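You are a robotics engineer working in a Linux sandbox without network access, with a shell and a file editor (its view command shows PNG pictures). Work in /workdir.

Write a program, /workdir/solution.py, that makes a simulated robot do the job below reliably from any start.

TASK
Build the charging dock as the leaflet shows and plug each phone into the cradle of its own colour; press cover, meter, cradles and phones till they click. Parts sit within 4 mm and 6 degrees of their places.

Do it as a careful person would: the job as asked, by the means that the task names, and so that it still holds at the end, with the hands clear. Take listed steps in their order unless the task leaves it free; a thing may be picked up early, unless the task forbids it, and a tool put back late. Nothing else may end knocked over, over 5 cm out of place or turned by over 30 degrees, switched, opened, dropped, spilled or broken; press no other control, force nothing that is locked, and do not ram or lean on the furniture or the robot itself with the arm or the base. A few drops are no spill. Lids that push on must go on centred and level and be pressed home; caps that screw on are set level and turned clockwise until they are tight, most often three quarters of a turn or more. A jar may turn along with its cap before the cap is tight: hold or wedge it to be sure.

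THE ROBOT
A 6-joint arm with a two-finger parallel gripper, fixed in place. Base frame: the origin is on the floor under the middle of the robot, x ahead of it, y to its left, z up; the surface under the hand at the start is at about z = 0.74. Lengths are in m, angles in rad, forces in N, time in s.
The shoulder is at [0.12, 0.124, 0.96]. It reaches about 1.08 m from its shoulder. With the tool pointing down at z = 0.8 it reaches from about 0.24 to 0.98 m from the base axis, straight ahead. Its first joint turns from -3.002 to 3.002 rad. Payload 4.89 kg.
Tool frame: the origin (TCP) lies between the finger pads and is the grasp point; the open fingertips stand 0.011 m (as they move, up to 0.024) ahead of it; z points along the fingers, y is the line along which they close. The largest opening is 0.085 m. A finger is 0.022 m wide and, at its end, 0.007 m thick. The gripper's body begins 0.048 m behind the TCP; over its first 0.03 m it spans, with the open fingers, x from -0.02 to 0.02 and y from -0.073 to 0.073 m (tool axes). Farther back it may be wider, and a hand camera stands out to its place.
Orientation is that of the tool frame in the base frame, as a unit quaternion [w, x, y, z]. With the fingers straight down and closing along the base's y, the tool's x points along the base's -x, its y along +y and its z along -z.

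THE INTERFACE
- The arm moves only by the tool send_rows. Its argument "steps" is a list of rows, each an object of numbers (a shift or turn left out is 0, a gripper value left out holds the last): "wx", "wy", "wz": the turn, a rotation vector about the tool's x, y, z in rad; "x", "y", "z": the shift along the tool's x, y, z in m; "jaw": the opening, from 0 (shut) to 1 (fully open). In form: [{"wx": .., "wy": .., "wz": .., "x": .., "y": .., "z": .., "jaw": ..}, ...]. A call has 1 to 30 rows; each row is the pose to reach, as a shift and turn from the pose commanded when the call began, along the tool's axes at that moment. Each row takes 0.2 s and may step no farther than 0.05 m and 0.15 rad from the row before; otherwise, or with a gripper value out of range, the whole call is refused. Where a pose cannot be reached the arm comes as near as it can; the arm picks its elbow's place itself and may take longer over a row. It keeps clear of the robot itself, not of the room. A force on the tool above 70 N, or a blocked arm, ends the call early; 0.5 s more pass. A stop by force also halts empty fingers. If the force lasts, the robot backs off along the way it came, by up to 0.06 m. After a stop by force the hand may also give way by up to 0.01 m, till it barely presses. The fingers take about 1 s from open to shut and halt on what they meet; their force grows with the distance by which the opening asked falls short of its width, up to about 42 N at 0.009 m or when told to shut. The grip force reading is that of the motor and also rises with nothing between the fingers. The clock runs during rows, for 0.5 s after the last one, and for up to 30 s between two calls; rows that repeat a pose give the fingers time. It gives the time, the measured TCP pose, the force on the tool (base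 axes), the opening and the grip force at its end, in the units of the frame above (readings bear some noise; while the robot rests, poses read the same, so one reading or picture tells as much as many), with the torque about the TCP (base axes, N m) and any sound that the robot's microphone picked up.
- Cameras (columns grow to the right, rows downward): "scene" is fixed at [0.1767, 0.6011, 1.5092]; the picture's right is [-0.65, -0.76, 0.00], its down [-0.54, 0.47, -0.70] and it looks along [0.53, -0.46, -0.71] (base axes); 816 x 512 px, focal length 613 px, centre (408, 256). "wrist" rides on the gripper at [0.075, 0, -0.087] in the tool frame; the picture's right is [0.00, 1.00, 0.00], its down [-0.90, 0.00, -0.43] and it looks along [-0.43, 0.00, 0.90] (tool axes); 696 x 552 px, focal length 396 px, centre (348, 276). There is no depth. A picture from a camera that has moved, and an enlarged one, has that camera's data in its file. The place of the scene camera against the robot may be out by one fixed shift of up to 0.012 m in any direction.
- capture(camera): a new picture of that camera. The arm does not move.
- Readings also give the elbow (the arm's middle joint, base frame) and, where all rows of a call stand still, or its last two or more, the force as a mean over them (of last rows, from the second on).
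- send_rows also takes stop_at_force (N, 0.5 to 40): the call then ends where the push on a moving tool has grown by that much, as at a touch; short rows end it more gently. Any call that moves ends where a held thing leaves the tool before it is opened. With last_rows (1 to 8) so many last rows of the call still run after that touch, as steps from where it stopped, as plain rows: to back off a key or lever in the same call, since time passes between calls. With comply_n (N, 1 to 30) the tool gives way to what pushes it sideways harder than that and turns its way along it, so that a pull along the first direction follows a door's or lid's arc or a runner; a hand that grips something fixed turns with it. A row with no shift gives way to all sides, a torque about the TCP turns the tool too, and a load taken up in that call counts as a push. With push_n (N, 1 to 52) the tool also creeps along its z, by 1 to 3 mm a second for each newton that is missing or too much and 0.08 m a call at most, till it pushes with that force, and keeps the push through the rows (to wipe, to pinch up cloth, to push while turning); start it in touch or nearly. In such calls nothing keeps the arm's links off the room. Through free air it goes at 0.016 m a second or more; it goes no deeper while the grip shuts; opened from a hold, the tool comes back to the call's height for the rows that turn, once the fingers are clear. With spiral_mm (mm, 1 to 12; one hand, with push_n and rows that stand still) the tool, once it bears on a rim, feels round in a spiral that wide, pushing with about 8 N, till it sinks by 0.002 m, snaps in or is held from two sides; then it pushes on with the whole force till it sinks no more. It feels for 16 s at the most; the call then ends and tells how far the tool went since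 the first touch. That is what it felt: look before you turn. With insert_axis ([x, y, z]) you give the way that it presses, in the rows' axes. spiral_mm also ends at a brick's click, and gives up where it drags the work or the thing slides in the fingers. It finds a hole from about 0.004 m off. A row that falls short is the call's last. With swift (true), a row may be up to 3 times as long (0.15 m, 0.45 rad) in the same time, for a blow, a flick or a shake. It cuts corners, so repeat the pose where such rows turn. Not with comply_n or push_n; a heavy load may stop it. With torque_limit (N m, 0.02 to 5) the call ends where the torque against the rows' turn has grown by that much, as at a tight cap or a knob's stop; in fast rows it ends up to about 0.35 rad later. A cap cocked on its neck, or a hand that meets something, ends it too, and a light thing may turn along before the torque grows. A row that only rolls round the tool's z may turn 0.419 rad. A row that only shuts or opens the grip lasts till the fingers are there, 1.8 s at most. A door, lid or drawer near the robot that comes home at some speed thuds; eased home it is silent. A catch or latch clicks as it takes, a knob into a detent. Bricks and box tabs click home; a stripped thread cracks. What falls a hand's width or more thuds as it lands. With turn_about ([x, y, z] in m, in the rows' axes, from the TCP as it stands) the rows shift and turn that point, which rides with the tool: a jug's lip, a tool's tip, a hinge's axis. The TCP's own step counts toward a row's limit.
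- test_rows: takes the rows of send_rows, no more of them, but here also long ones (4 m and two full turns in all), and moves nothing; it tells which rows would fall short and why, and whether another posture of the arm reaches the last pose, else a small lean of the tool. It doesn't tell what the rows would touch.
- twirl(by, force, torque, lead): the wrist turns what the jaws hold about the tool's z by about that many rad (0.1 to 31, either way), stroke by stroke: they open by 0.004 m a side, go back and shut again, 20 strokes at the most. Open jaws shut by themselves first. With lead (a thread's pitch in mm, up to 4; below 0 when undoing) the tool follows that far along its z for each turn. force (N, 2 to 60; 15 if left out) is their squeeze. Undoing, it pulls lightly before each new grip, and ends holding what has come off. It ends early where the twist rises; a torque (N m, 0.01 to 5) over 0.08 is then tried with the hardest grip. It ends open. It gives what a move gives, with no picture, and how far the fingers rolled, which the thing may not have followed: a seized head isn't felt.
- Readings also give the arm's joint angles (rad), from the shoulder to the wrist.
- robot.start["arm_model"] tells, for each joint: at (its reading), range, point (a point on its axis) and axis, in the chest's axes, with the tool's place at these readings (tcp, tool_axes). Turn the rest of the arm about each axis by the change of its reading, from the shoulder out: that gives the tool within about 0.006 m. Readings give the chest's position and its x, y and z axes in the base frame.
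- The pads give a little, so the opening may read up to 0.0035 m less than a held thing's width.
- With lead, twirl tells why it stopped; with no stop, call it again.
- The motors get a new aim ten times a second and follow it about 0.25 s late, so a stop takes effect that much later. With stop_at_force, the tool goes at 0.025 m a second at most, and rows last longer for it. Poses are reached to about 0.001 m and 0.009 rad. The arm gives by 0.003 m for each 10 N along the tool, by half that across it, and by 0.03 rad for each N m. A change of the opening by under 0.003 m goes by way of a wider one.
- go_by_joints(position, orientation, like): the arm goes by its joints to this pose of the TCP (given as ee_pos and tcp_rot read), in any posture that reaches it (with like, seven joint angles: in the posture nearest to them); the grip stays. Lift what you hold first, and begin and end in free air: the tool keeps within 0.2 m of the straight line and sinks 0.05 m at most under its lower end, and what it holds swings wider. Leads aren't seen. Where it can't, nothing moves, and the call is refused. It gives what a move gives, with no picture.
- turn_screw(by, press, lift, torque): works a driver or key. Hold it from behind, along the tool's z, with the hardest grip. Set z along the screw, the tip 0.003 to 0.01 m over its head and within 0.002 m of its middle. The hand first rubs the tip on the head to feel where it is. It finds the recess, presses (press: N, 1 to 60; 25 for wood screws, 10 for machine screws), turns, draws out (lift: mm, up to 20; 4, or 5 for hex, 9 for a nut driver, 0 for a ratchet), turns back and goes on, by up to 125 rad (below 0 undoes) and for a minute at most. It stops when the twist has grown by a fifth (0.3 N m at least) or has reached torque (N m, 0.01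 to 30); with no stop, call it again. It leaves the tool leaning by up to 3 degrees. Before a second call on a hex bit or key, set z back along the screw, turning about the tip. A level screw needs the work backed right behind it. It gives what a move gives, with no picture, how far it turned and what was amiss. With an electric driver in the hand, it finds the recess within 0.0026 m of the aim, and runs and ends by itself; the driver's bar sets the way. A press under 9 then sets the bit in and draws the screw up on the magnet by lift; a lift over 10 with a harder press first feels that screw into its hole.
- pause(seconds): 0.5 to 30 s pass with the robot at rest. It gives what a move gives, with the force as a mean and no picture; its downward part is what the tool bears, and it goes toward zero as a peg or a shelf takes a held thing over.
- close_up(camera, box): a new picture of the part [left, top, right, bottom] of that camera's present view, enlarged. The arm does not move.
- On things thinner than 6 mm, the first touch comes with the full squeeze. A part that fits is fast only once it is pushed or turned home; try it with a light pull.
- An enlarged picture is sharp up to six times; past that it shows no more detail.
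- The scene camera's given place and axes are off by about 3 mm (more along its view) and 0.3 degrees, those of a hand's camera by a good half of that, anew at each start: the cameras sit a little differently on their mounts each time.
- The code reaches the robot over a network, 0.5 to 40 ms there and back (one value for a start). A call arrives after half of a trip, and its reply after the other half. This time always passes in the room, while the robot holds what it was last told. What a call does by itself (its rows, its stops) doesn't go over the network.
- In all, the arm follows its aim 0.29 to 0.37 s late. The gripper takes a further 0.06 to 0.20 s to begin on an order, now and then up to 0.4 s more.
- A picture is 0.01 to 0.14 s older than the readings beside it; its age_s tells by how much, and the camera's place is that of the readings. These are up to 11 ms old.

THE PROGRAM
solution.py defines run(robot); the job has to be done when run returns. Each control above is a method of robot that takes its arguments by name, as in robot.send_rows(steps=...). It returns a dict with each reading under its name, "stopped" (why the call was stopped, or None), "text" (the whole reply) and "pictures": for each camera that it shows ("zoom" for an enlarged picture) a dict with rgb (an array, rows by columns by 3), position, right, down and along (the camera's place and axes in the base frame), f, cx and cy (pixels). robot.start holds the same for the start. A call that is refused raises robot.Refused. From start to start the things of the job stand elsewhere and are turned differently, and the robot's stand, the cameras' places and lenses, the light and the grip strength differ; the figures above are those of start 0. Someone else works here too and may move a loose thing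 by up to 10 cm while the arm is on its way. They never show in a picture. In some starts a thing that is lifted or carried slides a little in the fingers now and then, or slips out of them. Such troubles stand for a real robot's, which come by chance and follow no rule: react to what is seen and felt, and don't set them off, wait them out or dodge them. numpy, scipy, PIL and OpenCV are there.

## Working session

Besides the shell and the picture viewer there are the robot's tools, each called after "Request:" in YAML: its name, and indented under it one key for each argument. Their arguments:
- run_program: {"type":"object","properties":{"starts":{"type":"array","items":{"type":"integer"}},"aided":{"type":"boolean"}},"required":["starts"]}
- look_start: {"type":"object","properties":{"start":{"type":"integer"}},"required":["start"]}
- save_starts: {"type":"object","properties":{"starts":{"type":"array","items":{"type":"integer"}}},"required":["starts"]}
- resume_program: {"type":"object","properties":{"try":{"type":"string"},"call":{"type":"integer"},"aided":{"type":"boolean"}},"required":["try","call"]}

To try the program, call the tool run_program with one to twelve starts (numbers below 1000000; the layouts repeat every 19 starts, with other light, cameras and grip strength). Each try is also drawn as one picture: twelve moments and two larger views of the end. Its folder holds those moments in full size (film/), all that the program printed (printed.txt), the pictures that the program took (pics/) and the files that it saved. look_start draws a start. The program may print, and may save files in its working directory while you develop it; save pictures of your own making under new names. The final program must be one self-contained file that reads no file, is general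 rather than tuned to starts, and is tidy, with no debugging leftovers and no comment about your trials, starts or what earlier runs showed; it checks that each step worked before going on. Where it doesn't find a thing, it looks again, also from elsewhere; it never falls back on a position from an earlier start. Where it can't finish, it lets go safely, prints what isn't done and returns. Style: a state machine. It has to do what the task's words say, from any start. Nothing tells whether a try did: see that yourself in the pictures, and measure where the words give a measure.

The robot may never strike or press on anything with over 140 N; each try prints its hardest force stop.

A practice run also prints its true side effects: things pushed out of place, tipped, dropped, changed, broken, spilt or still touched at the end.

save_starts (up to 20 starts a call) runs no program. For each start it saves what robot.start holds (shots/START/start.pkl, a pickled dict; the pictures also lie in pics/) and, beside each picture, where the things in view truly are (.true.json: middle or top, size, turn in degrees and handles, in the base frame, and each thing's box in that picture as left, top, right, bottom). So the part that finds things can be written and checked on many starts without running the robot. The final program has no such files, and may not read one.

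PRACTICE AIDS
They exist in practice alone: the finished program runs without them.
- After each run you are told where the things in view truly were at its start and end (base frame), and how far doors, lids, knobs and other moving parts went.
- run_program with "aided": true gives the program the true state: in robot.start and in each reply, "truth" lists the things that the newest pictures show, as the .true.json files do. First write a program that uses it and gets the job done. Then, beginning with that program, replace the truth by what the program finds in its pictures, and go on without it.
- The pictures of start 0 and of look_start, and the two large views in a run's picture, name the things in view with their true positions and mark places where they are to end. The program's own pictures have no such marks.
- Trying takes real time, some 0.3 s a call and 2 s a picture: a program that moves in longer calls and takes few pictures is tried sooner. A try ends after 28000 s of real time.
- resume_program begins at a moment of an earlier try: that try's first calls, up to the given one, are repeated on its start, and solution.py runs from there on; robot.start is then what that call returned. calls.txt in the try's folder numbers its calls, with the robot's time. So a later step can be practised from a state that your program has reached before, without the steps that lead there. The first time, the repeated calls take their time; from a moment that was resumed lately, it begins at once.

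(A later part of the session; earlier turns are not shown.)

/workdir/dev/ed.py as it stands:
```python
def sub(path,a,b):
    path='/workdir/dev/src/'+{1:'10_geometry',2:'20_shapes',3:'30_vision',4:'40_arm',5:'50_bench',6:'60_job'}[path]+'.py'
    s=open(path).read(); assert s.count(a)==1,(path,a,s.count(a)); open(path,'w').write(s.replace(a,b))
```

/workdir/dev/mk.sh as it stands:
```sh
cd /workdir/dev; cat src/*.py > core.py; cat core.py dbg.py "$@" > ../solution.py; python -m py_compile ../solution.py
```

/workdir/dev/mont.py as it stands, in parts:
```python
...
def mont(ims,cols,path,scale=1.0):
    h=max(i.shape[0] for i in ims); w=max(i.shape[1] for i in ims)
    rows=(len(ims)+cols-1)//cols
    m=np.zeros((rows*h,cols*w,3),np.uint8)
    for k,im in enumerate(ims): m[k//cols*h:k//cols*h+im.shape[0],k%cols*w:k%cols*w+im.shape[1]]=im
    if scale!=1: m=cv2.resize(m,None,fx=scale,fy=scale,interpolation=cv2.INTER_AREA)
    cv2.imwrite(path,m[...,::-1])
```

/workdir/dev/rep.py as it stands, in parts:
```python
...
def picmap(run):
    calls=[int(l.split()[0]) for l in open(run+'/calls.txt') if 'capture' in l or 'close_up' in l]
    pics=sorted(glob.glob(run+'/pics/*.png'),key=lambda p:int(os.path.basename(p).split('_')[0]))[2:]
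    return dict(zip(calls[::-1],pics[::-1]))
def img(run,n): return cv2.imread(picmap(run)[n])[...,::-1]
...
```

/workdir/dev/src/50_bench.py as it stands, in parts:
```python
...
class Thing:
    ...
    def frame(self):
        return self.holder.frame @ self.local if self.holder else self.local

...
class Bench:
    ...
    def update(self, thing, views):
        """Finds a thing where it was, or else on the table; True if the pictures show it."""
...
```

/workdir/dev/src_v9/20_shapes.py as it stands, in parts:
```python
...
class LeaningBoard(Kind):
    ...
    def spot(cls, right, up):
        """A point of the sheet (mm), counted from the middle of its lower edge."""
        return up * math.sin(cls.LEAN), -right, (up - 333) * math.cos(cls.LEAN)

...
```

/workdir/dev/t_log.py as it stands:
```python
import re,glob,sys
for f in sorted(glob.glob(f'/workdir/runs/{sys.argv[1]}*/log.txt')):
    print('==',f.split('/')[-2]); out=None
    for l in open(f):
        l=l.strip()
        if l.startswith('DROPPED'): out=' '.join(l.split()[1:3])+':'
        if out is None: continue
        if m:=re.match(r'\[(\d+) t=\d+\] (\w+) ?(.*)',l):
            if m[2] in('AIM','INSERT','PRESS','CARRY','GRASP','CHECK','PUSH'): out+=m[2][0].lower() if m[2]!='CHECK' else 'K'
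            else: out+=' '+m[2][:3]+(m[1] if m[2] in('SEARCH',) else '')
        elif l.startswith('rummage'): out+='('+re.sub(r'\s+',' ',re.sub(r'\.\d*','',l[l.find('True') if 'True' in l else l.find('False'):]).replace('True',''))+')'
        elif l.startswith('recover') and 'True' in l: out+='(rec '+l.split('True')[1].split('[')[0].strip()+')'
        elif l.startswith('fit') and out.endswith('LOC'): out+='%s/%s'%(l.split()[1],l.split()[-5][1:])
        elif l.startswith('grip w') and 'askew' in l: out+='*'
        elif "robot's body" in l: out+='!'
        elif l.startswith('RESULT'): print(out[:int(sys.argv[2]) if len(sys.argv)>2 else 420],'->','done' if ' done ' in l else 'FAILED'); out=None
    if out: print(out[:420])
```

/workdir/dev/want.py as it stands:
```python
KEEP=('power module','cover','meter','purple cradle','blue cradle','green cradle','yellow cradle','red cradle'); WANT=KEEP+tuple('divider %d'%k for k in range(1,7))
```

```bash
cd /workdir/dev; awk '/DROPPED divider 5/{f=1} f' ../runs/038_start24/log.txt | head -40 | cut -c1-170; OMP_NUM_THREADS=1 python sheet.py 038_start24 86 88 90 94; sed -n 60,310p src/30_vision.py
```

```text
  DROPPED divider 5 13 15 [588.1 193.1 920.8]
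[400 t=697] SEARCH 
  search divider rack False 
  recover divider 5 False divider rack 
  recover divider 5 True divider rack [ 714. -166.1 828.1]
[406 t=708] LOCATE divider 5
  fit m086 d= divider 5 [ -2.3 0.1 -0.1 -0. -14.2 -1.6] merit 0.53 sup 0.54 seen 0.46
  grip w 70 yaw 22 roll -0.00 pitch -0.05 at [ 711.9 -166.8 827.9] up [ 5.4 -0.3 99.9] 
[408 t=713] GRASP 
  grip 0.2 F 32.1 [-0.1 -0.1 0.1]
  asked 83.0
  grip 83.6 F 0.0 [-0.1 -0. -0. ]
[413 t=721] LOCATE divider 5
  fit m087 d= divider 5 [ -1.5 -0.1 -0.1 -0.6 -17.2 -3.3] merit 0.50 sup 0.57 seen 0.46
  grip w 70 yaw 22 roll -0.00 pitch -0.07 at [ 710.5 -167.5 827.7] up [ 7.1 -0.3 99.7] 
[415 t=722] GRASP 
  grip 0.0 F 31.7 [ 0. -0. 0.1]
  asked 83.0
  grip 83.1 F 0.0 [ 0. -0.2 0. ]
[420 t=730] SURVEY 
[430 t=744] LOCATE divider 5
  fit m088 d= divider 5 [ -0.5 0.5 -0.2 0.6 -14.1 -0.1] merit 0.45 sup 0.48 seen 0.46
  grip w 70 yaw 21 roll -0.00 pitch -0.09 at [ 709.7 -167.8 826.9] up [ 8.9 -0.3 99.6] 
[432 t=756] GRASP 
  grip 0.1 F 22.2 [-0.2 -0.1 0. ]
  asked 83.0
  grip 83.1 F 0.0 [0. 0.2 0. ]
[437 t=764] LOCATE divider 5
  fit m089 d= divider 5 [-0. -0.1 -0.1 -0.2 -1.5 -0.3] merit 0.50 sup 0.51 seen 0.46
  grip w 70 yaw 21 roll -0.00 pitch -0.09 at [ 709.8 -167.9 826.8] up [ 9. -0.3 99.6] 
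[439 t=766] GRASP 
  grip 0.0 F 21.9 [ 0.1 -0.1 -0.1]
  asked 83.0
  grip 83.1 F 0.0 [-0. -0. -0.1]
[444 t=774] LOCATE divider 5
  fit m090 d= divider 5 [-0.5 0.3 -0.1 -0.9 -5.1 2.6] merit 0.43 sup 0.51 seen 0.46
  grip w 70 yaw 22 roll -0.00 pitch -0.10 at [ 709.2 -167.8 826.6] up [ 9.5 -0.4 99.5] 
[446 t=775] GRASP 
  grip 0.2 F 31.5 [-0.1 -0. -0. ]
  asked 83.0
    def eye(self):
        return self.camera[:3, 3]

    def project(self, points):
        local = apply(inverse(self.camera), points)
        return self.centre + self.focal * local[..., :2] / np.maximum(local[..., 2:], 1e-3)

    def on_plane(self, pixels, z):
        """Where the rays through the pixels meet the level plane at height z."""
        flat = (np.asarray(pixels, float) - self.centre) / self.focal
        rays = np.concatenate([flat, np.ones_like(flat[..., :1])], -1) @ self.camera[:3, :3].T
        return self.eye + rays * ((z - self.eye[2]) / np.minimum(rays[..., 2:], -1e-3))

    def shows(self, points, blinds=(), border=4):
        pixels = self.project(points)
        seen = ((pixels > border) & (pixels < np.array(self.rgb.shape[1::-1]) - border)).all(-1)
        for box in (*self.blinds, *blinds):
            seen &= ~box.hides(self.eye, points)
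        return seen

    @staticmethod
    def sample(pixels, image):
        values = cv2.remap(image, np.asarray(pixels, np.float32), None, cv2.INTER_LINEAR, None, cv2.BORDER_REPLICATE)
        return values.reshape(pixels.shape[:-1] + values.shape[2:])

    @cached_property
    def tones(self):
        """Masks of the tones.  A colour counts where it is about as strong as anywhere nearby."""
        smooth = cv2.GaussianBlur(self.rgb, (3, 3), 0.6) / np.float32(self.white)
        hue, saturation, value = cv2.split(cv2.cvtColor(smooth, cv2.COLOR_RGB2HSV))
        side = 2 * round(0.010 * self.focal / (self.eye[2] - TABLE_Z)) + 1
        window = cv2.getStructuringElement(cv2.MORPH_RECT, (side, side))
        masks = {"pale": (saturation < 0.22) & (value > 0.55), "dark": value < 0.42}
        masks["pale", "border"] = masks["pale"] & (value > 1.3 * cv2.erode(value, window))
        for name, (low, high) in HUES.items():
            chroma = saturation * value * ((hue - low) % 360 < high - low)
            masks[name] = chroma > np.maximum(0.11, 0.5 * cv2.dilate(chroma, window))
            masks[name, "border"] = masks[name] & (chroma > 2 * cv2.erode(chroma, window))
        return {name: mask.astype(np.float32) for name, mask in masks.items()}

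    def place_marks(self, marks, frames):
        """For each of the poses, the pixels of the marks and which of them are turned toward the camera."""
        local = (inverse(self.camera)[:3] @ frames).astype(np.float32)
        eye = -np.einsum("nij,ni->nj", local[:, :, :3], local[:, :, 3])
        face, averted = (eye @ n.T - (marks.points * n).sum(1) for n in (marks.face, marks.averted))
        x, y, depth = (local[:, k, :3] @ np.float32(marks.points.T) + local[:, k, 3:] for k in range(3))
        pixels = np.dstack([self.focal * x / depth + self.centre[0], self.focal * y / depth + self.centre[1]])
        return pixels, (face > 0.01) & (averted < 0.01)

    def count_marks(self, marks, colour, frames, blinds=None):
        """For each of the poses, how many of the marks look right and how many are in sight."""
        pixels, seen = self.place_marks(marks, frames)
        if blinds is not None:
            seen &= self.shows(marks.points @ frames[:, :3, :3].transpose(0, 2, 1) + frames[:, None, :3, 3], blinds)
        tone = self.sample(pixels, self.tones[marks.tone or colour])
        return ((tone if marks.wanted else 1 - tone) * seen).sum(1), seen.sum(1)

    def prominence(self, kind, colour, frames, gap):
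        """For each of the poses, how well a block of the kind's size and tone would stand out there (0 to 1)."""
        (inner, seen), (outer, _) = (self.place_marks(halo(OWN, kind.size / MM, g), frames) for g in (-gap, gap))
        inside, outside = self.sample(inner, self.rgb), self.sample(outer, self.rgb)
        step = np.linalg.norm(inside - outside, axis=2) / (inside.mean(2) + outside.mean(2) + 120)
        tone = 0.3 + 0.7 * self.sample(inner, self.tones[kind.tone or colour])
        return (seen * tone * step / (step + 0.05)).sum(1) / (seen.sum(1) + 1)

    def outline(self, edges, frame, blinds=()):
        """The visible edge points: their indices, pixels and normals in the picture."""
        sight = unit(apply(inverse(frame), self.eye) - edges.points)
        points = apply(frame, edges.points)
        facing = np.einsum("nfk,nk->nf", edges.faces, sight).max(1) > 0.03
        index = np.flatnonzero(facing & self.shows(points, blinds))
        pixels = self.project(points[index])
        along = unit(self.project(points[index] + 1e-4 * edges.tangents[index] @ frame[:3, :3].T) - pixels)
        return index, pixels, along[:, ::-1] * (-1, 1)

    def leverage(self, points, frame, normals):
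        """Pixels by which points move along their normals per twist of the thing, then of the camera."""
        to_camera = inverse(self.camera) @ frame
        local = apply(to_camera, points)
        depthwise = -(normals * local[:, :2]).sum(1) / local[:, 2]
        pull = np.column_stack([normals, depthwise]) * self.focal / local[:, 2:]
        own = pull @ to_camera[:3, :3]
        return np.hstack([own, np.cross(points, own), -pull, -np.cross(local, pull)])

    def contrast(self, pixels, normals, steps):
        """How strong an edge the picture has at the steps along each normal."""
        grid = pixels[:, None] + steps[:, None] * normals[:, None]
        along = normals[:, None, ::-1] * (1, -1)
        strengths = []
        for layer in self.layers:
            profile = sum(self.sample(grid + k * along, layer) for k in (-2, -1, 0, 1, 2)) / 5
            level = gaussian_filter1d(profile.mean(2), 4, axis=1) + 60
            strengths.append(np.linalg.norm(gaussian_filter1d(profile, 1.5, axis=1, order=1), axis=2) / level)
        return np.min(strengths, axis=0)

    def find_edges(self, pixels, normals, lines, reach):
        """For each point, the offset along its normal to the picture's edge, and that edge's strength."""
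        steps = np.arange(-reach - 3, reach + 3.1, 0.5)
        strength = self.contrast(pixels, normals, steps)
        merit = np.sqrt(strength)
        for line in np.unique(lines):
            merit[lines == line] += uniform_filter1d(merit[lines == line], 5, axis=0)
        peak = (strength >= np.roll(strength, 1, 1)) & (strength >= np.roll(strength, -1, 1)) & (abs(steps) <= reach)
        merit *= peak * np.exp(-0.5 * (steps / reach) ** 2)
        rows, best = np.arange(len(pixels)), np.clip(merit.argmax(1), 1, len(steps) - 2)
        before, top, after = (strength[rows, best + k] for k in (-1, 0, 1))
        offset = steps[best] + 0.25 * (before - after) / np.minimum(before - 2 * top + after, -1e-9)
        return offset, peak[rows, best] * top


@dataclass
class Fit:
    """A thing's pose, the share of its edge points that lie on edges, and the share that is in sight.

    Its merit (0 to 1) counts the colours too.
    """
    frame: np.ndarray
    support: float = 0.0
    seen: float = 0.0
    merit: float = 0.0
    convincing: bool = False
    mount: np.ndarray = field(default_factory=lambda: np.eye(4))


def rough_fit(views, edges, frame, slack, blinds, judge):
    """Tries many poses within the slack and keeps the one whose edges show best and which the judge likes."""
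    spread = np.random.default_rng(0).normal(size=(4000, 6)) * np.linspace(0, 1, 4000)[:, None] ** 0.25
    for share in (1, 0.5, 0.25):
        trials = spread * slack * share
        score = np.zeros(len(trials))
        for view in views:
            index, pixels, normals = view.outline(edges, frame, blinds)
            if len(index) >= 5:
                moves = view.leverage(edges.points[index], frame, normals)[:, :6] @ trials.T
                reach = min(150, 3 * moves.std() + 3)
                strength = view.contrast(pixels, normals, np.arange(-reach, reach, 0.5))
                merit = gaussian_filter1d(strength / (strength + 0.02), reach / 20, axis=1)
                at = np.clip(2 * (moves + reach) + 0.5, 0, merit.shape[1] - 1).astype(int)
                score += np.take_along_axis(merit, at, 1).sum(0)
        score *= 1 - 0.01 * ((share * spread) ** 2).sum(1)
        best = np.argsort(-score)[:300]
        frames = np.array([frame @ pose(trial[:3], trial[3:]) for trial in trials[best]])
        frame = frames[np.argmax(score[best] * (1 + judge(frames)))]
    return frame


def fit_edges(views, edges, guess, slack, blinds, judge=lambda frames: 0, mount_slack=0.0):
    """Moves a thing's pose till its edges lie on those in the pictures.

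    slack tells how far the guess is trusted (three shifts, three turns, in the thing's axes).
    With mount_slack the camera's seat on the hand is fitted as well and the views are corrected.
    """
    stiffness = 1 / np.concatenate([slack, np.full(6, mount_slack + 1e-9)]) ** 2
    fit = Fit(rough_fit(views, edges, guess, np.array(slack), blinds, judge))
    for reach in np.array([1, 0.7, 0.45, 0.3, 0.2, 0, 0]) * (2 * MM + mount_slack):
        rows, misses, weights, widths = [], [], [], []
        for view in views:
            index, pixels, normals = view.outline(edges, fit.frame, blinds)
            if len(index) >= 5:
                rows.append(view.leverage(edges.points[index], fit.frame, normals))
                width = max(2.5, reach * np.median(np.linalg.norm(rows[-1][:, :3], axis=1)))
                offset, strength = view.find_edges(pixels, normals, edges.line[index], width)
                misses.append(offset)
                weights.append(np.clip((strength - 0.004) / 0.012, 0, 1))
                widths.append(np.full(len(index), width))
        if not rows:
            return Fit(guess)
        J, miss, weight, width = np.vstack(rows), *map(np.concatenate, (misses, weights, widths))
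        drift = np.concatenate([twist(inverse(guess) @ fit.frame), twist(fit.mount)])
        step = np.zeros(12)
        for softness in (1, 0.5, 0.25, 0.2):
            w = weight / (1 + ((miss - J @ step) / (softness * width)) ** 2) ** 2 / (0.5 * width) ** 2
            step = np.linalg.solve((J.T * w) @ J + np.diag(stiffness), (J.T * w) @ miss - stiffness * drift)
        fit.frame = fit.frame @ pose(step[:3], step[3:6])
        if mount_slack:
            fit.mount = fit.mount @ pose(step[6:9], step[9:])
            for view in views:
                view.camera = view.camera @ pose(step[6:9], step[9:])
        fit.support = float(np.mean(weight * (np.abs(miss - J @ step) < 1.3)))
        fit.seen = len(miss) / len(edges.points) / len(views)
    return fit


def likeness(views, kind, colour, frames, blinds=()):
    """For each of the poses, how well the colours in the pictures match the thing's marks (0 to 1).

    Glare can blank a glossy face in some of the pictures, so those that agree count for more.
    """
    shares = []
    for marks in kind.marks:
        right, seen = np.stack([view.count_marks(marks, colour, frames, blinds) for view in views], axis=1)
        trust = 0.2 + right / np.maximum(seen, 1)
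        share = (trust * right).sum(0) / np.maximum((trust * seen).sum(0), 1e-9)
        shares.append((share * seen.sum(0) + 0.4) / (seen.sum(0) + 0.5))
    return np.sqrt(np.mean(shares, axis=0) * np.min(shares, axis=0))


def distinct(frames, merits, apart):
    """The best few of the poses that lie so far apart."""
    frames, best = frames[np.argsort(-merits)], []
    while len(frames) and len(best) < 4:
        best.append(frames[0])
        frames = frames[np.linalg.norm(frames[:, :3, 3] - frames[0, :3, 3], axis=1) > apart]
    return best


def sightings(view, kind, colour, rest, blinds):
    """The likeliest poses of a thing in one picture; rest is its pose when it stands at the origin."""
    anchor, grain = kind.marks[0].points[0], max(2.5 * MM, kind.size.max() / 70)
    height = apply(rest, anchor)[2]
    pixels = np.argwhere(view.tones[kind.marks[0].tone or colour, "border"])[:, ::-1]
    seeds = np.unique(np.round(view.on_plane(pixels, height)[:, :2] / grain), axis=0) * grain
    seeds = np.column_stack([seeds, np.full(len(seeds), height)])
    near = np.hypot(seeds[:, 0], seeds[:, 1]) < (1.25 if kind is BOARD else 1.08)
    seeds = seeds[(seeds[:, 0] > 0.2) & near & view.shows(seeds, blinds)]
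    frames, merits = [], []
    for yaw in np.arange(0, math.pi if kind.symmetric else 2 * math.pi, 2 * grain / kind.size.max()):
        turned = upright(0, 0, 0, yaw) @ rest
        tried = np.tile(turned, (len(seeds), 1, 1))
        tried[:, :3, 3] += seeds - apply(turned, anchor)
        merit = np.ones(len(tried))
        for marks in kind.marks:
            if len(tried):
                right, seen = view.count_marks(marks, colour, tried)
                share = (right + 0.25) / (seen + 0.5)
                tried, merit = tried[share > 0.55], (merit * share)[share > 0.55]
        frames.append(tried)
        merits.append(merit)
    return distinct(np.concatenate(frames), np.concatenate(merits), kind.size[:2].min() / 3)


def tumbles(views, kind, colour, spot, levels, boxes):
    """The likeliest poses of a part that fell near a spot and lies any way round, outside the boxes."""
    def merits_of(frames, gap):
        middles = kind.middle(frames)
        free = np.min([box.distance(middles) for box in boxes], axis=0) > kind.size.min() / 4
        return free * sum(view.prominence(kind, colour, frames, gap) for view in views)

    rng, frames = np.random.default_rng(0), []
    for level, face in itertools.product(levels, kind.faces[:2] + kind.faces[3:4]):
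        tried = jostled(np.tile(pose((*spot[:2], level)), (30000, 1, 1)), (0.06, 0.06, 0, 0, 0, 10), rng) @ face.rest
        frames.append(tried[np.argsort(-merits_of(tried, 4))[:30]])
    frames = np.concatenate(frames)
    for gap in (4, 4, 3, 3, 2, 2, 1.5, 1.5):
        brood = jostled(np.repeat(frames, 60, 0), np.repeat((0.5 * MM, 0.02), 3) * gap, rng)
        brood[::60] = frames
        merits = merits_of(brood, gap).reshape(-1, 60)
        frames = brood[60 * np.arange(len(frames)) + merits.argmax(1)]
    return distinct(frames, merits.max(1), 8 * MM)
```

View /tmp/s.png

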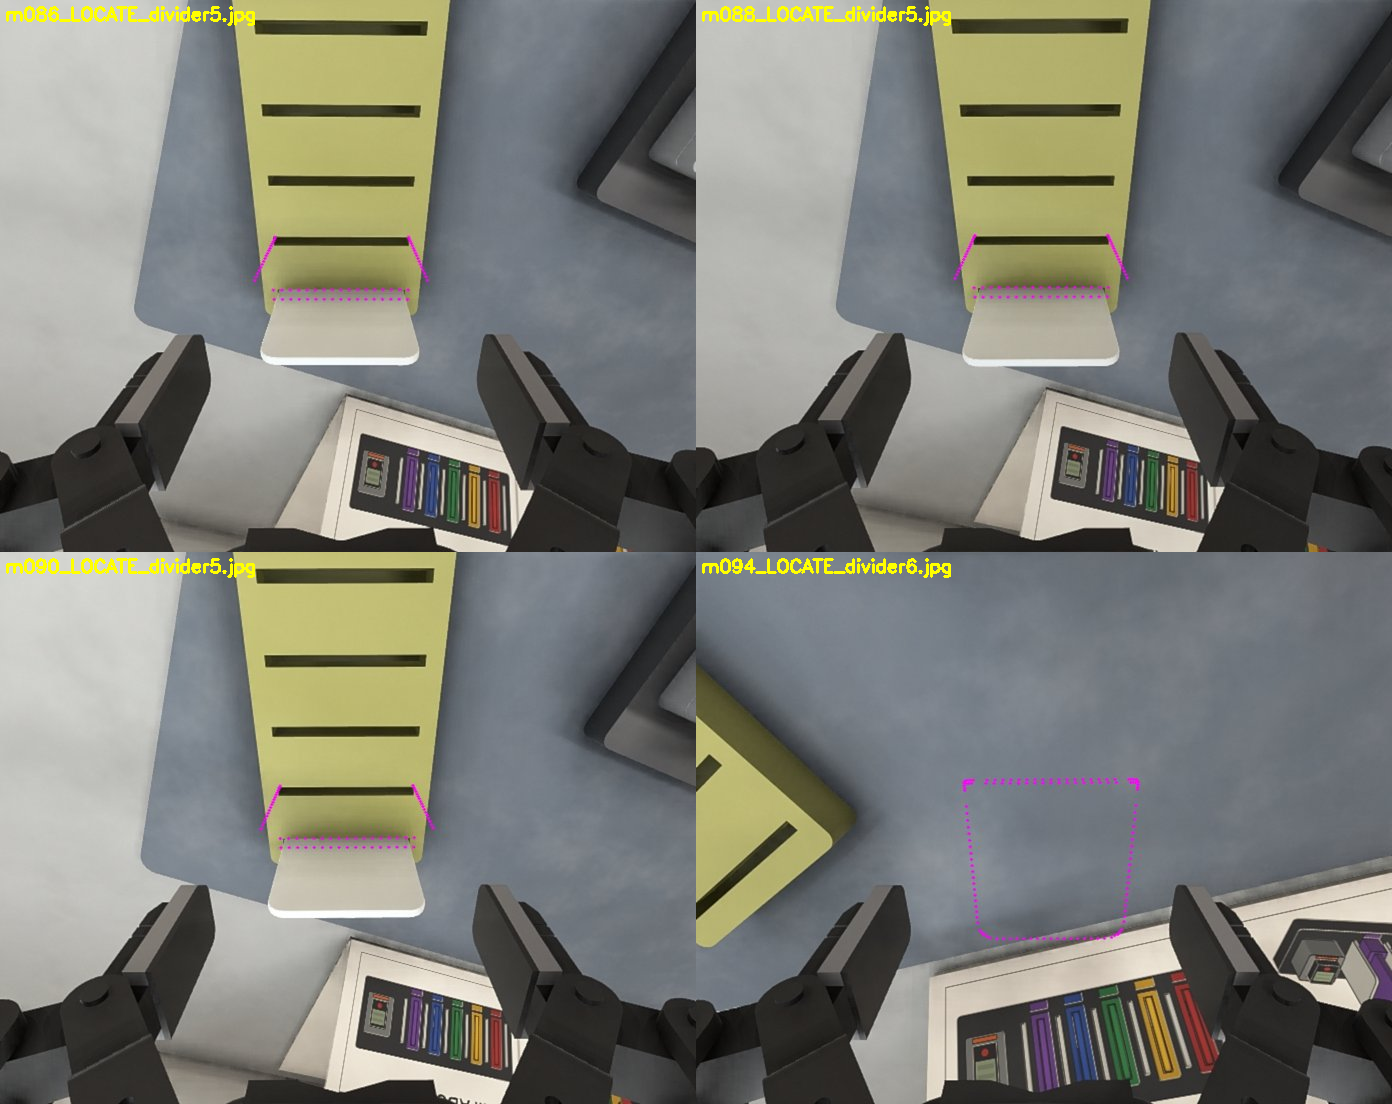

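```bash
cd /workdir/dev; cat > e_tmp.py <<'E'
from ed import sub
sub(5,'''        return (part.holder or not part.fallen) and self.update(part, views)
''','''        in_rack = part.holder and math.dist(spot[:2], part.frame[:2, 3]) < 0.1
        return (in_rack or not part.fallen) and self.update(part, views)
''')
E
python e_tmp.py; sh mk.sh want.py exp13.py
```

```text
(no output)
```

Request:
run_program:
  starts: [19,21,24,27]

```text
start 19: the program crashed; ended at 1007 s after 514 calls; force stops 0; side effects: wd leaf1 is still touched; picture: runs/039_start19/film.png
truly, at the start (base frame, m): dock base middle [0.571, 0.254, 0.752], turned 174.0 degrees; power module middle [0.802, 0.115, 0.756], turned 114.0 degrees; divider middle [0.635, -0.101, 0.787], turned -21.0 degrees; divider middle [0.667, -0.113, 0.787], turned -21.0 degrees; divider middle [0.697, -0.125, 0.787], turned -21.0 degrees; divider middle [0.727, -0.136, 0.787], turned -21.0 degrees; divider middle [0.754, -0.146, 0.787], turned -21.0 degrees; divider middle [0.784, -0.158, 0.787], turned -21.0 degrees; module cover middle [0.676, 0.079, 0.756], turned 67.0 degrees; current meter middle [0.798, 0.001, 0.75], turned 19.0 degrees; red cradle middle [0.544, 0.098, 0.754], turned -103.0 degrees; red mended phone middle [0.764, 0.488, 0.822], turned 179.0 degrees; yellow cradle middle [0.799, 0.398, 0.756], turned -93.0 degrees; yellow mended phone middle [0.844, 0.486, 0.822], turned 179.0 degrees; green cradle middle [0.877, -0.012, 0.756], turned -130.0 degrees; green mended phone middle [0.684, 0.489, 0.822], turned 179.0 degrees
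truly, at the end (base frame, m): dock base middle [0.571, 0.254, 0.752], turned 174.0 degrees; divider middle [0.635, -0.101, 0.787], turned -21.0 degrees; divider middle [0.488, 0.505, 1.057], turned -54.0 degrees; divider middle [0.626, 0.249, 0.789], turned 174.0 degrees; divider middle [0.532, 0.586, 0.742], turned -98.0 degrees; divider middle [0.529, 0.28, 0.794], turned -6.0 degrees; divider middle [0.498, 0.261, 0.788], turned -6.0 degrees; module cover middle [0.453, 0.266, 0.776], turned 174.0 degrees; current meter middle [0.453, 0.266, 0.792], turned 174.0 degrees; red cradle middle [0.689, 0.242, 0.772], turned -6.0 degrees; red mended phone middle [0.764, 0.488, 0.822], turned 179.0 degrees; yellow cradle middle [0.647, 0.246, 0.772], turned -6.0 degrees; yellow mended phone middle [0.844, 0.486, 0.822], turned 179.0 degrees; green cradle middle [0.605, 0.25, 0.771], turned -6.0 degrees; green mended phone middle [0.684, 0.489, 0.822], turned 179.0 degrees; blue cradle middle [0.564, 0.254, 0.772], turned 174.0 degrees
Traceback (most recent call last):
  File "solution.py", line 1834, in run
    def run(robot): Job(_Spy(robot)).run()
                    ~~~~~~~~~~~~~~~~~~~~^^
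  File "solution.py", line 1363, in run
    state = getattr(self, state.name.lower())()
  File "solution.py", line 1850, in _xf
    if s.holding: s.set_down()
                  ~~~~~~~~~~^^
  File "solution.py", line 1467, in set_down
    for spot in self.bench.free_spots(self.part, self.grip):
                ~~~~~~~~~~~~~~~~~~~~~^^^^^^^^^^^^^^^^^^^^^^
  File "solution.py", line 1250, in free_spots
    yield from (frame for frame in frames[:40] if self.leads_on(part, frame, number))
  File "solution.py", line 1250, in <genexpr>
    yield from (frame for frame in frames[:40] if self.leads_on(part, frame, number))
                                                  ~~~~~~~~~~~~~^^^^^^^^^^^^^^^^^^^^^
  File "solution.py", line 1274, in leads_on
    choice = self.choose_grip(part)
  File "solution.py", line 1215, in choose_grip
    boxes, place = self.boxes(part), self.place_of(part)
                                     ~~~~~~~~~~~~~^^^^^^
  File "solution.py", line 1023, in place_of
    return self.dock.frame @ place
           ~~~~~~~~~~~~~~~~^~~~~~~
ValueError: matmul: Input operand 0 does not have enough dimensions (has 0, gufunc core with signature (n?,k),(k,m?)->(n?,m?) requires 1)

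start 21: the program ran to its end; ended at 931 s after 520 calls; force stops 0; side effects: none; picture: runs/039_start21/film.png
truly, at the start (base frame, m): dock base middle [0.457, 0.2, 0.752], turned 5.0 degrees; power module middle [0.72, -0.09, 0.755], turned 177.0 degrees; divider middle [0.451, -0.068, 0.786], turned 35.0 degrees; divider middle [0.48, -0.048, 0.786], turned 35.0 degrees; divider middle [0.506, -0.029, 0.786], turned 35.0 degrees; divider middle [0.529, -0.012, 0.787], turned 35.0 degrees; divider middle [0.555, 0.006, 0.787], turned 35.0 degrees; divider middle [0.581, 0.025, 0.787], turned 35.0 degrees; module cover middle [0.72, 0.151, 0.756], turned -61.0 degrees; current meter middle [0.632, 0.313, 0.75], turned 95.0 degrees; red cradle middle [0.719, 0.304, 0.756], turned 166.0 degrees; red mended phone middle [0.568, 0.601, 0.822], turned 165.0 degrees; yellow cradle middle [0.516, 0.384, 0.756], turned 177.0 degrees; yellow mended phone middle [0.646, 0.581, 0.822], turned 165.0 degrees; green cradle middle [0.828, 0.051, 0.754], turned 111.0 degrees; green mended phone middle [0.491, 0.621, 0.822], turned 165.0 degrees
truly, at the end (base frame, m): dock base middle [0.456, 0.2, 0.752], turned 5.0 degrees; divider middle [0.523, 0.207, 0.789], turned -175.0 degrees; divider middle [0.487, 0.202, 0.789], turned 5.0 degrees; divider middle [0.445, 0.199, 0.789], turned 5.0 degrees; divider middle [0.399, 0.194, 0.789], turned -175.0 degrees; divider middle [0.359, 0.19, 0.788], turned 5.0 degrees; divider middle [0.314, 0.186, 0.788], turned 5.0 degrees; module cover middle [0.574, 0.211, 0.778], turned 6.0 degrees; current meter middle [0.574, 0.211, 0.794], turned 5.0 degrees; red cradle middle [0.338, 0.189, 0.77],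 turned -175.0 degrees; red mended phone middle [0.568, 0.601, 0.822], turned 165.0 degrees; yellow cradle middle [0.38, 0.193, 0.771], turned -175.0 degrees; yellow mended phone middle [0.646, 0.581, 0.822], turned 165.0 degrees; green cradle middle [0.422, 0.197, 0.771], turned -175.0 degrees; green mended phone middle [0.491, 0.621, 0.822], turned 165.0 degrees; blue cradle middle [0.463, 0.2, 0.771], turned 5.0 degrees
Not done: purple phone, blue phone, green phone, yellow phone, red phone

start 24: the program ran to its end; ended at 1029 s after 529 calls; force stops 1, the hardest at 70 N; side effects: none; picture: runs/039_start24/film.png
truly, at the start (base frame, m): dock base middle [0.59, 0.095, 0.753], turned -90.0 degrees; power module middle [0.715, 0.031, 0.756], turned -101.0 degrees; divider middle [0.596, -0.213, 0.787], turned 22.0 degrees; divider middle [0.628, -0.2, 0.787], turned 22.0 degrees; divider middle [0.658, -0.189, 0.787], turned 22.0 degrees; divider middle [0.688, -0.177, 0.787], turned 22.0 degrees; divider middle [0.715, -0.166, 0.787], turned 22.0 degrees; divider middle [0.745, -0.154, 0.787], turned 22.0 degrees; module cover middle [0.758, -0.043, 0.756], turned 111.0 degrees; current meter middle [0.789, 0.177, 0.75], turned -30.0 degrees; red cradle middle [0.392, 0.157, 0.754], turned 47.0 degrees; red mended phone middle [0.581, 0.375, 0.821], turned 171.0 degrees; yellow cradle middle [0.758, 0.417, 0.756], turned -76.0 degrees; yellow mended phone middle [0.66, 0.363, 0.822], turned 171.0 degrees; green cradle middle [0.705, 0.145, 0.756], turned 24.0 degrees; green mended phone middle [0.502, 0.387, 0.821], turned 171.0 degrees
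truly, at the end (base frame, m): dock base middle [0.589, 0.095, 0.753], turned -90.0 degrees; divider middle [0.589, 0.028, 0.79], turned -90.0 degrees; divider middle [0.596, 0.023, 0.804], turned -90.0 degrees; divider middle [0.589, 0.111, 0.79], turned -90.0 degrees; divider middle [0.588, 0.15, 0.79], turned 90.0 degrees; divider middle [0.589, 0.196, 0.79], turned 90.0 degrees; divider middle [0.589, 0.237, 0.79], turned 90.0 degrees; module cover middle [0.589, -0.023, 0.778], turned -90.0 degrees; current meter middle [0.589, -0.023, 0.794], turned -89.0 degrees; red cradle middle [0.588, 0.214, 0.772], turned 90.0 degrees; red mended phone middle [0.581, 0.375, 0.821], turned 171.0 degrees; yellow cradle middle [0.588, 0.172, 0.772], turned -90.0 degrees; yellow mended phone middle [0.66, 0.363, 0.822], turned 171.0 degrees; green cradle middle [0.589, 0.13, 0.772], turned 90.0 degrees; green mended phone middle [0.502, 0.387, 0.821], turned 171.0 degrees; blue cradle middle [0.589, 0.088, 0.772], turned -90.0 degrees
Not done: divider 2, purple phone, blue phone, green phone, yellow phone, red phone

start 27: the program ran to its end; ended at 997 s after 518 calls; force stops 0; side effects: none; picture: runs/039_start27/film.png
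truly, at the start (base frame, m): dock base middle [0.59, 0.074, 0.752], turned -108.0 degrees; power module middle [0.583, 0.289, 0.755], turned -101.0 degrees; divider middle [0.614, -0.16, 0.787], turned -18.0 degrees; divider middle [0.647, -0.171, 0.787], turned -18.0 degrees; divider middle [0.678, -0.181, 0.787], turned -18.0 degrees; divider middle [0.708, -0.191, 0.787], turned -18.0 degrees; divider middle [0.736, -0.2, 0.787], turned -18.0 degrees; divider middle [0.766, -0.21, 0.787], turned -18.0 degrees; module cover middle [0.793, -0.048, 0.756], turned -27.0 degrees; current meter middle [0.87, -0.143, 0.75], turned -154.0 degrees; red cradle middle [0.83, 0.19, 0.756], turned -96.0 degrees; red mended phone middle [0.635, 0.428, 0.821], turned -165.0 degrees; yellow cradle middle [0.833, 0.295, 0.756], turned 38.0 degrees; yellow mended phone middle [0.712, 0.449, 0.822], turned -165.0 degrees; green cradle middle [0.83, 0.146, 0.756], turned -90.0 degrees; green mended phone middle [0.558, 0.408, 0.821], turned -165.0 degrees
truly, at the end (base frame, m): dock base middle [0.589, 0.074, 0.752], turned -108.0 degrees; divider middle [0.631, 0.205, 0.79], turned 72.0 degrees; divider middle [0.619, 0.166, 0.79], turned -108.0 degrees; divider middle [0.935, -0.092, 0.744], turned -180.0 degrees; divider middle [0.593, 0.085, 0.789], turned -108.0 degrees; divider middle [0.58, 0.044, 0.789], turned 72.0 degrees; divider middle [0.569, 0.01, 0.789], turned -108.0 degrees; module cover middle [0.553, -0.038, 0.776], turned -108.0 degrees; current meter middle [0.553, -0.038, 0.792], turned -108.0 degrees; red cradle middle [0.626, 0.187, 0.772], turned -108.0 degrees; red mended phone middle [0.635, 0.428, 0.821], turned -165.0 degrees; yellow cradle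 middle [0.613, 0.147, 0.772], turned 72.0 degrees; yellow mended phone middle [0.712, 0.449, 0.822], turned -165.0 degrees; green cradle middle [0.6, 0.107, 0.771], turned -108.0 degrees; green mended phone middle [0.558, 0.408, 0.821], turned -165.0 degrees; blue cradle middle [0.587, 0.067, 0.771], turned -108.0 degrees
Not done: divider 4, purple phone, blue phone, green phone, yellow phone, red phone
```

```bash
cd /workdir/dev; OMP_NUM_THREADS=1 python t_log.py 039 300; tail -50 ../runs/039_start19/log.txt | cut -c1-170
```

```text
== 039_start19
divider 1: SEA235( [609 55 744] [-100 0 -1]) LOCm063/.60gc ALIaiaiaiaia ALIaipK -> done
divider 2: SEA292( [521 253 799] [-58 -2 80]) LOCm074/.48*g LOCm076/.65* LOCm078/.45g SUR LOCm080/.56g LOCm082/.55 LOC SEA337( [523 280 800] [-57 6 -81]) LOC SEA349(False) -> FAILED
divider 3: SEA368(False) SUR LOCm085/.02 SEA392(False) -> FAILED
divider 4: SEA411( [564 51 742] [100 0 1]) LOCm087/.82gc ALIaipK -> done
divider 5: SEA455( [785 86 744] [100 0 -0]) LOCm095/.54gc ALI SEA476 SUR
== 039_start21
divider 1: SEA196( [496 104 755 ] [-97 -17 -14 ]) LOCm052/.77*g PAR LOCm054/.57gc ALIaipK -> done
divider 2: SEA248( [525 95 743] [-100 0 0]) LOCm062/.80*g PAR LOCm064/.74gc ALIaipK -> done
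divider 3: SEA302( [498 84 743] [-100 -1 0]) LOCm072/.61*g PAR LOCm074/.75gc ALIaipK -> done
divider 4: SEA359( [466 36 756] [ 96 -22 16]) LOCm082/.65gc ALIaiaiaiaia ALIaipK LOCm092/.57gc ALIaipK -> done
divider 5: SEA444( [360 40 740] [100 -0 0]) LOCm100/.52gc ALIaiK -> done
divider 6: SEA485( [402 56 740] [100 0 0]) LOCm108/.69gc ALIaipK -> done
== 039_start24
divider 1: SEA192( [ 531 -183 755 ] [-94 0 -32]) LOCm053/.75*g PAR LOCm055/.46gc ALIaipK -> done
divider 2: SEA244(False) SUR LOCm063/.40 SEA268(False) -> FAILED
divider 3: SEA287( [747 76 744] [-100 -0 1]) LOCm065/.51gc ALIaipK -> done
divider 4: SEA331( [676 -85 758] [92 38 1]) LOCm073/.84*g LOCm075/.24*g SUR LOCm077/.53*g LOC* SEA373( [673 -88 744] [100 -0 0]) LOCm079/.81*g PAR LOCm081/.75gc ALIaipK -> done
divider 5: SEA427( [729 76 743] [100 -0 0]) LOCm089/.77*g PAR LOCm091/.53gc ALIaipK -> done
divider 6: SEA479( [641 183 799 ] [12 99 0]) LOCm099/.91gc ALIaiaiaiaia ALIaipK -> done
== 039_start27
divider 1: SEA211( [578 23 786] [-100 -0 1]) LOCm054/.53gc ALIaipK -> done
divider 2: SEA255( [649 -61 754] [-97 13 16]) LOCm062/.69gc ALIaipK -> done
divider 3: SEA298( [687 -47 743] [100 0 0]) LOCm070/.47gc ALIaiaipK -> done
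divider 4: SEA347(False) SUR LOCm078/.02 SEA371(False) -> FAILED
divider 5: SEA390( [698 100 756] [-97 20 12]) LOCm080/.55g LOCm082/.08 SEA413( [713 99 744] [-100 -0 2]) LOCm084/.72*g PAR LOCm086/.46gc ALIaipK -> done
divider 6: SEA468( [ 741 -114 735] [ 99 -10 1]) LOC SEA480( [ 733 -110 755] [ 96 -4 -26]) LOCm094/.99gc ALIaipK -> done
  cmd [ 1.2 -0.7 10.5] is [-0.3 0.3 10.8] [ 7 4 -1] F [ 0.1 -0. -0.5]
  cmd [ 1.2 -0.7 6.5] is [-0.2 0.5 6.6] [ 7 4 -1] F [-0. -0.2 -0.5]
  cmd [ 1.2 -0.7 2.5] is [-0.3 0.6 2.2] [ 7 4 -1] F [-0.3 -0.2 -0.4]
[441 t=822] PRESS 
  cmd [ 1.2 -0.7 1. ] is [-0.2 0.4 1.2] [ 7 4 -1] F [ 0. 0.1 -0.2]
  cmd [ 1.2 -0.7 -0.5] is [0.5 0.1 0.8] [ 7 5 -1] F [-0.3 -0. 0.3]
  cmd [ 1.2 -0.7 -2. ] is [0.5 0.1 0.6] [ 5 7 -1] F [-0.1 0.9 4.5]
  cmd [ 1.2 -0.6 -3.5] is [ 0.4 -0.1 0.4] [ 2 9 -2] F [0.2 1. 6.4]
[447 t=830] CHECK 
  fit m092 d= dock [-0.3 0.2 0.2 -0.2 0.1 0.3] merit 0.62 sup 0.75 seen 0.12
  fit m093 d= divider 4 [ 1.3 -0.3 0.6 -0.7 -4.1 -1.5] merit 0.98 sup 1.00 seen 0.41
  RESULT divider 4 done {'LOCATE': 2, 'SEARCH': 1, 'ALIGN': 1}
[448 t=830] LOCATE divider 5
  fit m094 d= divider 5 [ -2.3 0.6 0.3 -1.5 -24.6 -3.2] merit 0.97 sup 0.99 seen 0.46
  grip w 70 yaw -21 roll -0.01 pitch 0.02 at [ 668.5 -113. 828.4] up [ 1.9 0.5 100. ] 
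[450 t=833] GRASP 
  grip 70.0 F 20.1 [0.2 0.2 0.1]
  >> 455 ['heard: thud, thud']
  DROPPED divider 5 4 6 [668. 6.8 939.1]
[455 t=842] SEARCH 
  recover divider 5 False divider rack 
  recover divider 5 False divider rack 
  recover divider 5 False divider rack 
  recover divider 5 False divider rack 
  recover divider 5 False divider rack 
  rummage divider 5 6 True [785.4 86.3 744.5] [100. 0.7 -0.8]
  cpu 27
[467 t=869] LOCATE divider 5
  fit m095 d= divider 5 [ 0.5 -0.2 -0.1 -1.6 -6.8 1.9] merit 0.54 sup 0.83 seen 0.64
  fit m096 d= divider 5 [ 0.7 0.3 0.8 -1.5 0. -0.7] merit 0.57 sup 0.68 seen 0.61
  grip w 70 yaw -8 roll -0.00 pitch -0.66 at [745.8 91.7 743.6] up [100. -0.2 -0.7] 
[469 t=892] GRASP 
  grip 70.0 F 20.2 [-1.7 1.9 6.8]
[473 t=898] CARRY 
[474 t=902] ALIGN 
  fit m097 d= dock [-0.2 -0.4 0.1 -0.2 0.7 -2. ] merit 0.22 sup 0.77 seen 0.36
[476 t=903] SEARCH 
  search dock False 
  search dock False 
  search dock False 
[482 t=915] SURVEY 
  search dock False 
  search divider 5 False 
  search dock False 
  search divider 2 False 
  search divider 5 False 
  search dock False 
  search divider 2 False 
  search divider 5 False 
  cpu 99
```

```bash
cd /workdir/dev; OMP_NUM_THREADS=1 python - <<'E'
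from rep import *
from mont import mont
run='/workdir/runs/039_start19'
pm=picmap(run); ks=[k for k in sorted(pm) if 474<k<484]; print(ks)
ims=[cv2.imread(glob.glob(run+'/m097*')[0])[...,::-1]]+[img(run,k) for k in ks[1:4]]
mont([i.copy() for i in ims],2,'/tmp/s.png',1.0)
E
sed -n '/def stances/,/def fit_mount/p' src/50_bench.py
```

```text
[476, 478, 480, 482]
    def stances(self, part):
        """The poses that a part may have in its place: till it has clicked, a phone tips against a wall of its slot."""
        pivot = pose((0, 0, part.kind.sink / 2 - part.kind.height))
        leans = (0, 0.07, -0.07) if part.kind is PHONE else (0,)
        return [self.place_of(part) @ pivot @ pose(turn=(0, lean, 0)) @ inverse(pivot) for lean in leans]

    # finding things

    def measure(self, thing, views, guesses, slack, kind=None):
        """Fits a thing, with all that it holds, to the pictures; gives the best fit that the guesses lead to."""
        kind, inside = kind or thing.kind, self.contents(thing)
        edges = kind.edges
        if thing is self.dock:
            for part in inside:
                edges = edges.joined(part.kind.edges, part.local)
        fits = [Fit(np.eye(4))]
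        for guess in guesses:
            blinds = [*self.boxes(thing, *inside), *(part.kind.box(guess @ part.local) for part in inside)]
            judge = partial(likeness, views, kind, thing.colour, blinds=blinds)
            fit = fit_edges(views, edges, guess, slack, blinds, judge)
            fit.merit = fit.support * judge(fit.frame[None])[0]
            fit.convincing = fit.merit > kind.least_merit and fit.seen * len(views) > 0.12
            fits.insert(-1, fit)
        return max(fits, key=lambda fit: fit.merit)

    def measure_held(self, part, grip, tool, view):
        """Fits a part in the hand.  It may have slid along the fingers and tipped about their ends."""
        closing, tips = np.abs(grip.hold[1, :3]), pose((0, 0, fingertip(grip.width)))
        slack = np.concatenate([0.003 - 0.002 * closing, 0.015 + 0.045 * closing])
        fits = [self.measure(part, [view], [tool @ grip.hold], slack * wider) for wider in (1, 3)]
        if max(fit.support for fit in fits) < 0.55:
            del view.layers[1:]
            slips = [tool @ tips @ pose(turn=(0, tilt, 0)) @ pose((0, 0, slide)) @ inverse(tips) @ grip.hold
                     for tilt in np.arange(-4, 5) * 0.2 for slide in np.array([0, 0.4, 0.8]) * grip.depth]
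            fits.append(self.measure(part, [view], slips, slack * 2))
        return max(fits, key=lambda fit: fit.merit)

    def fit_mount(self, views):
```

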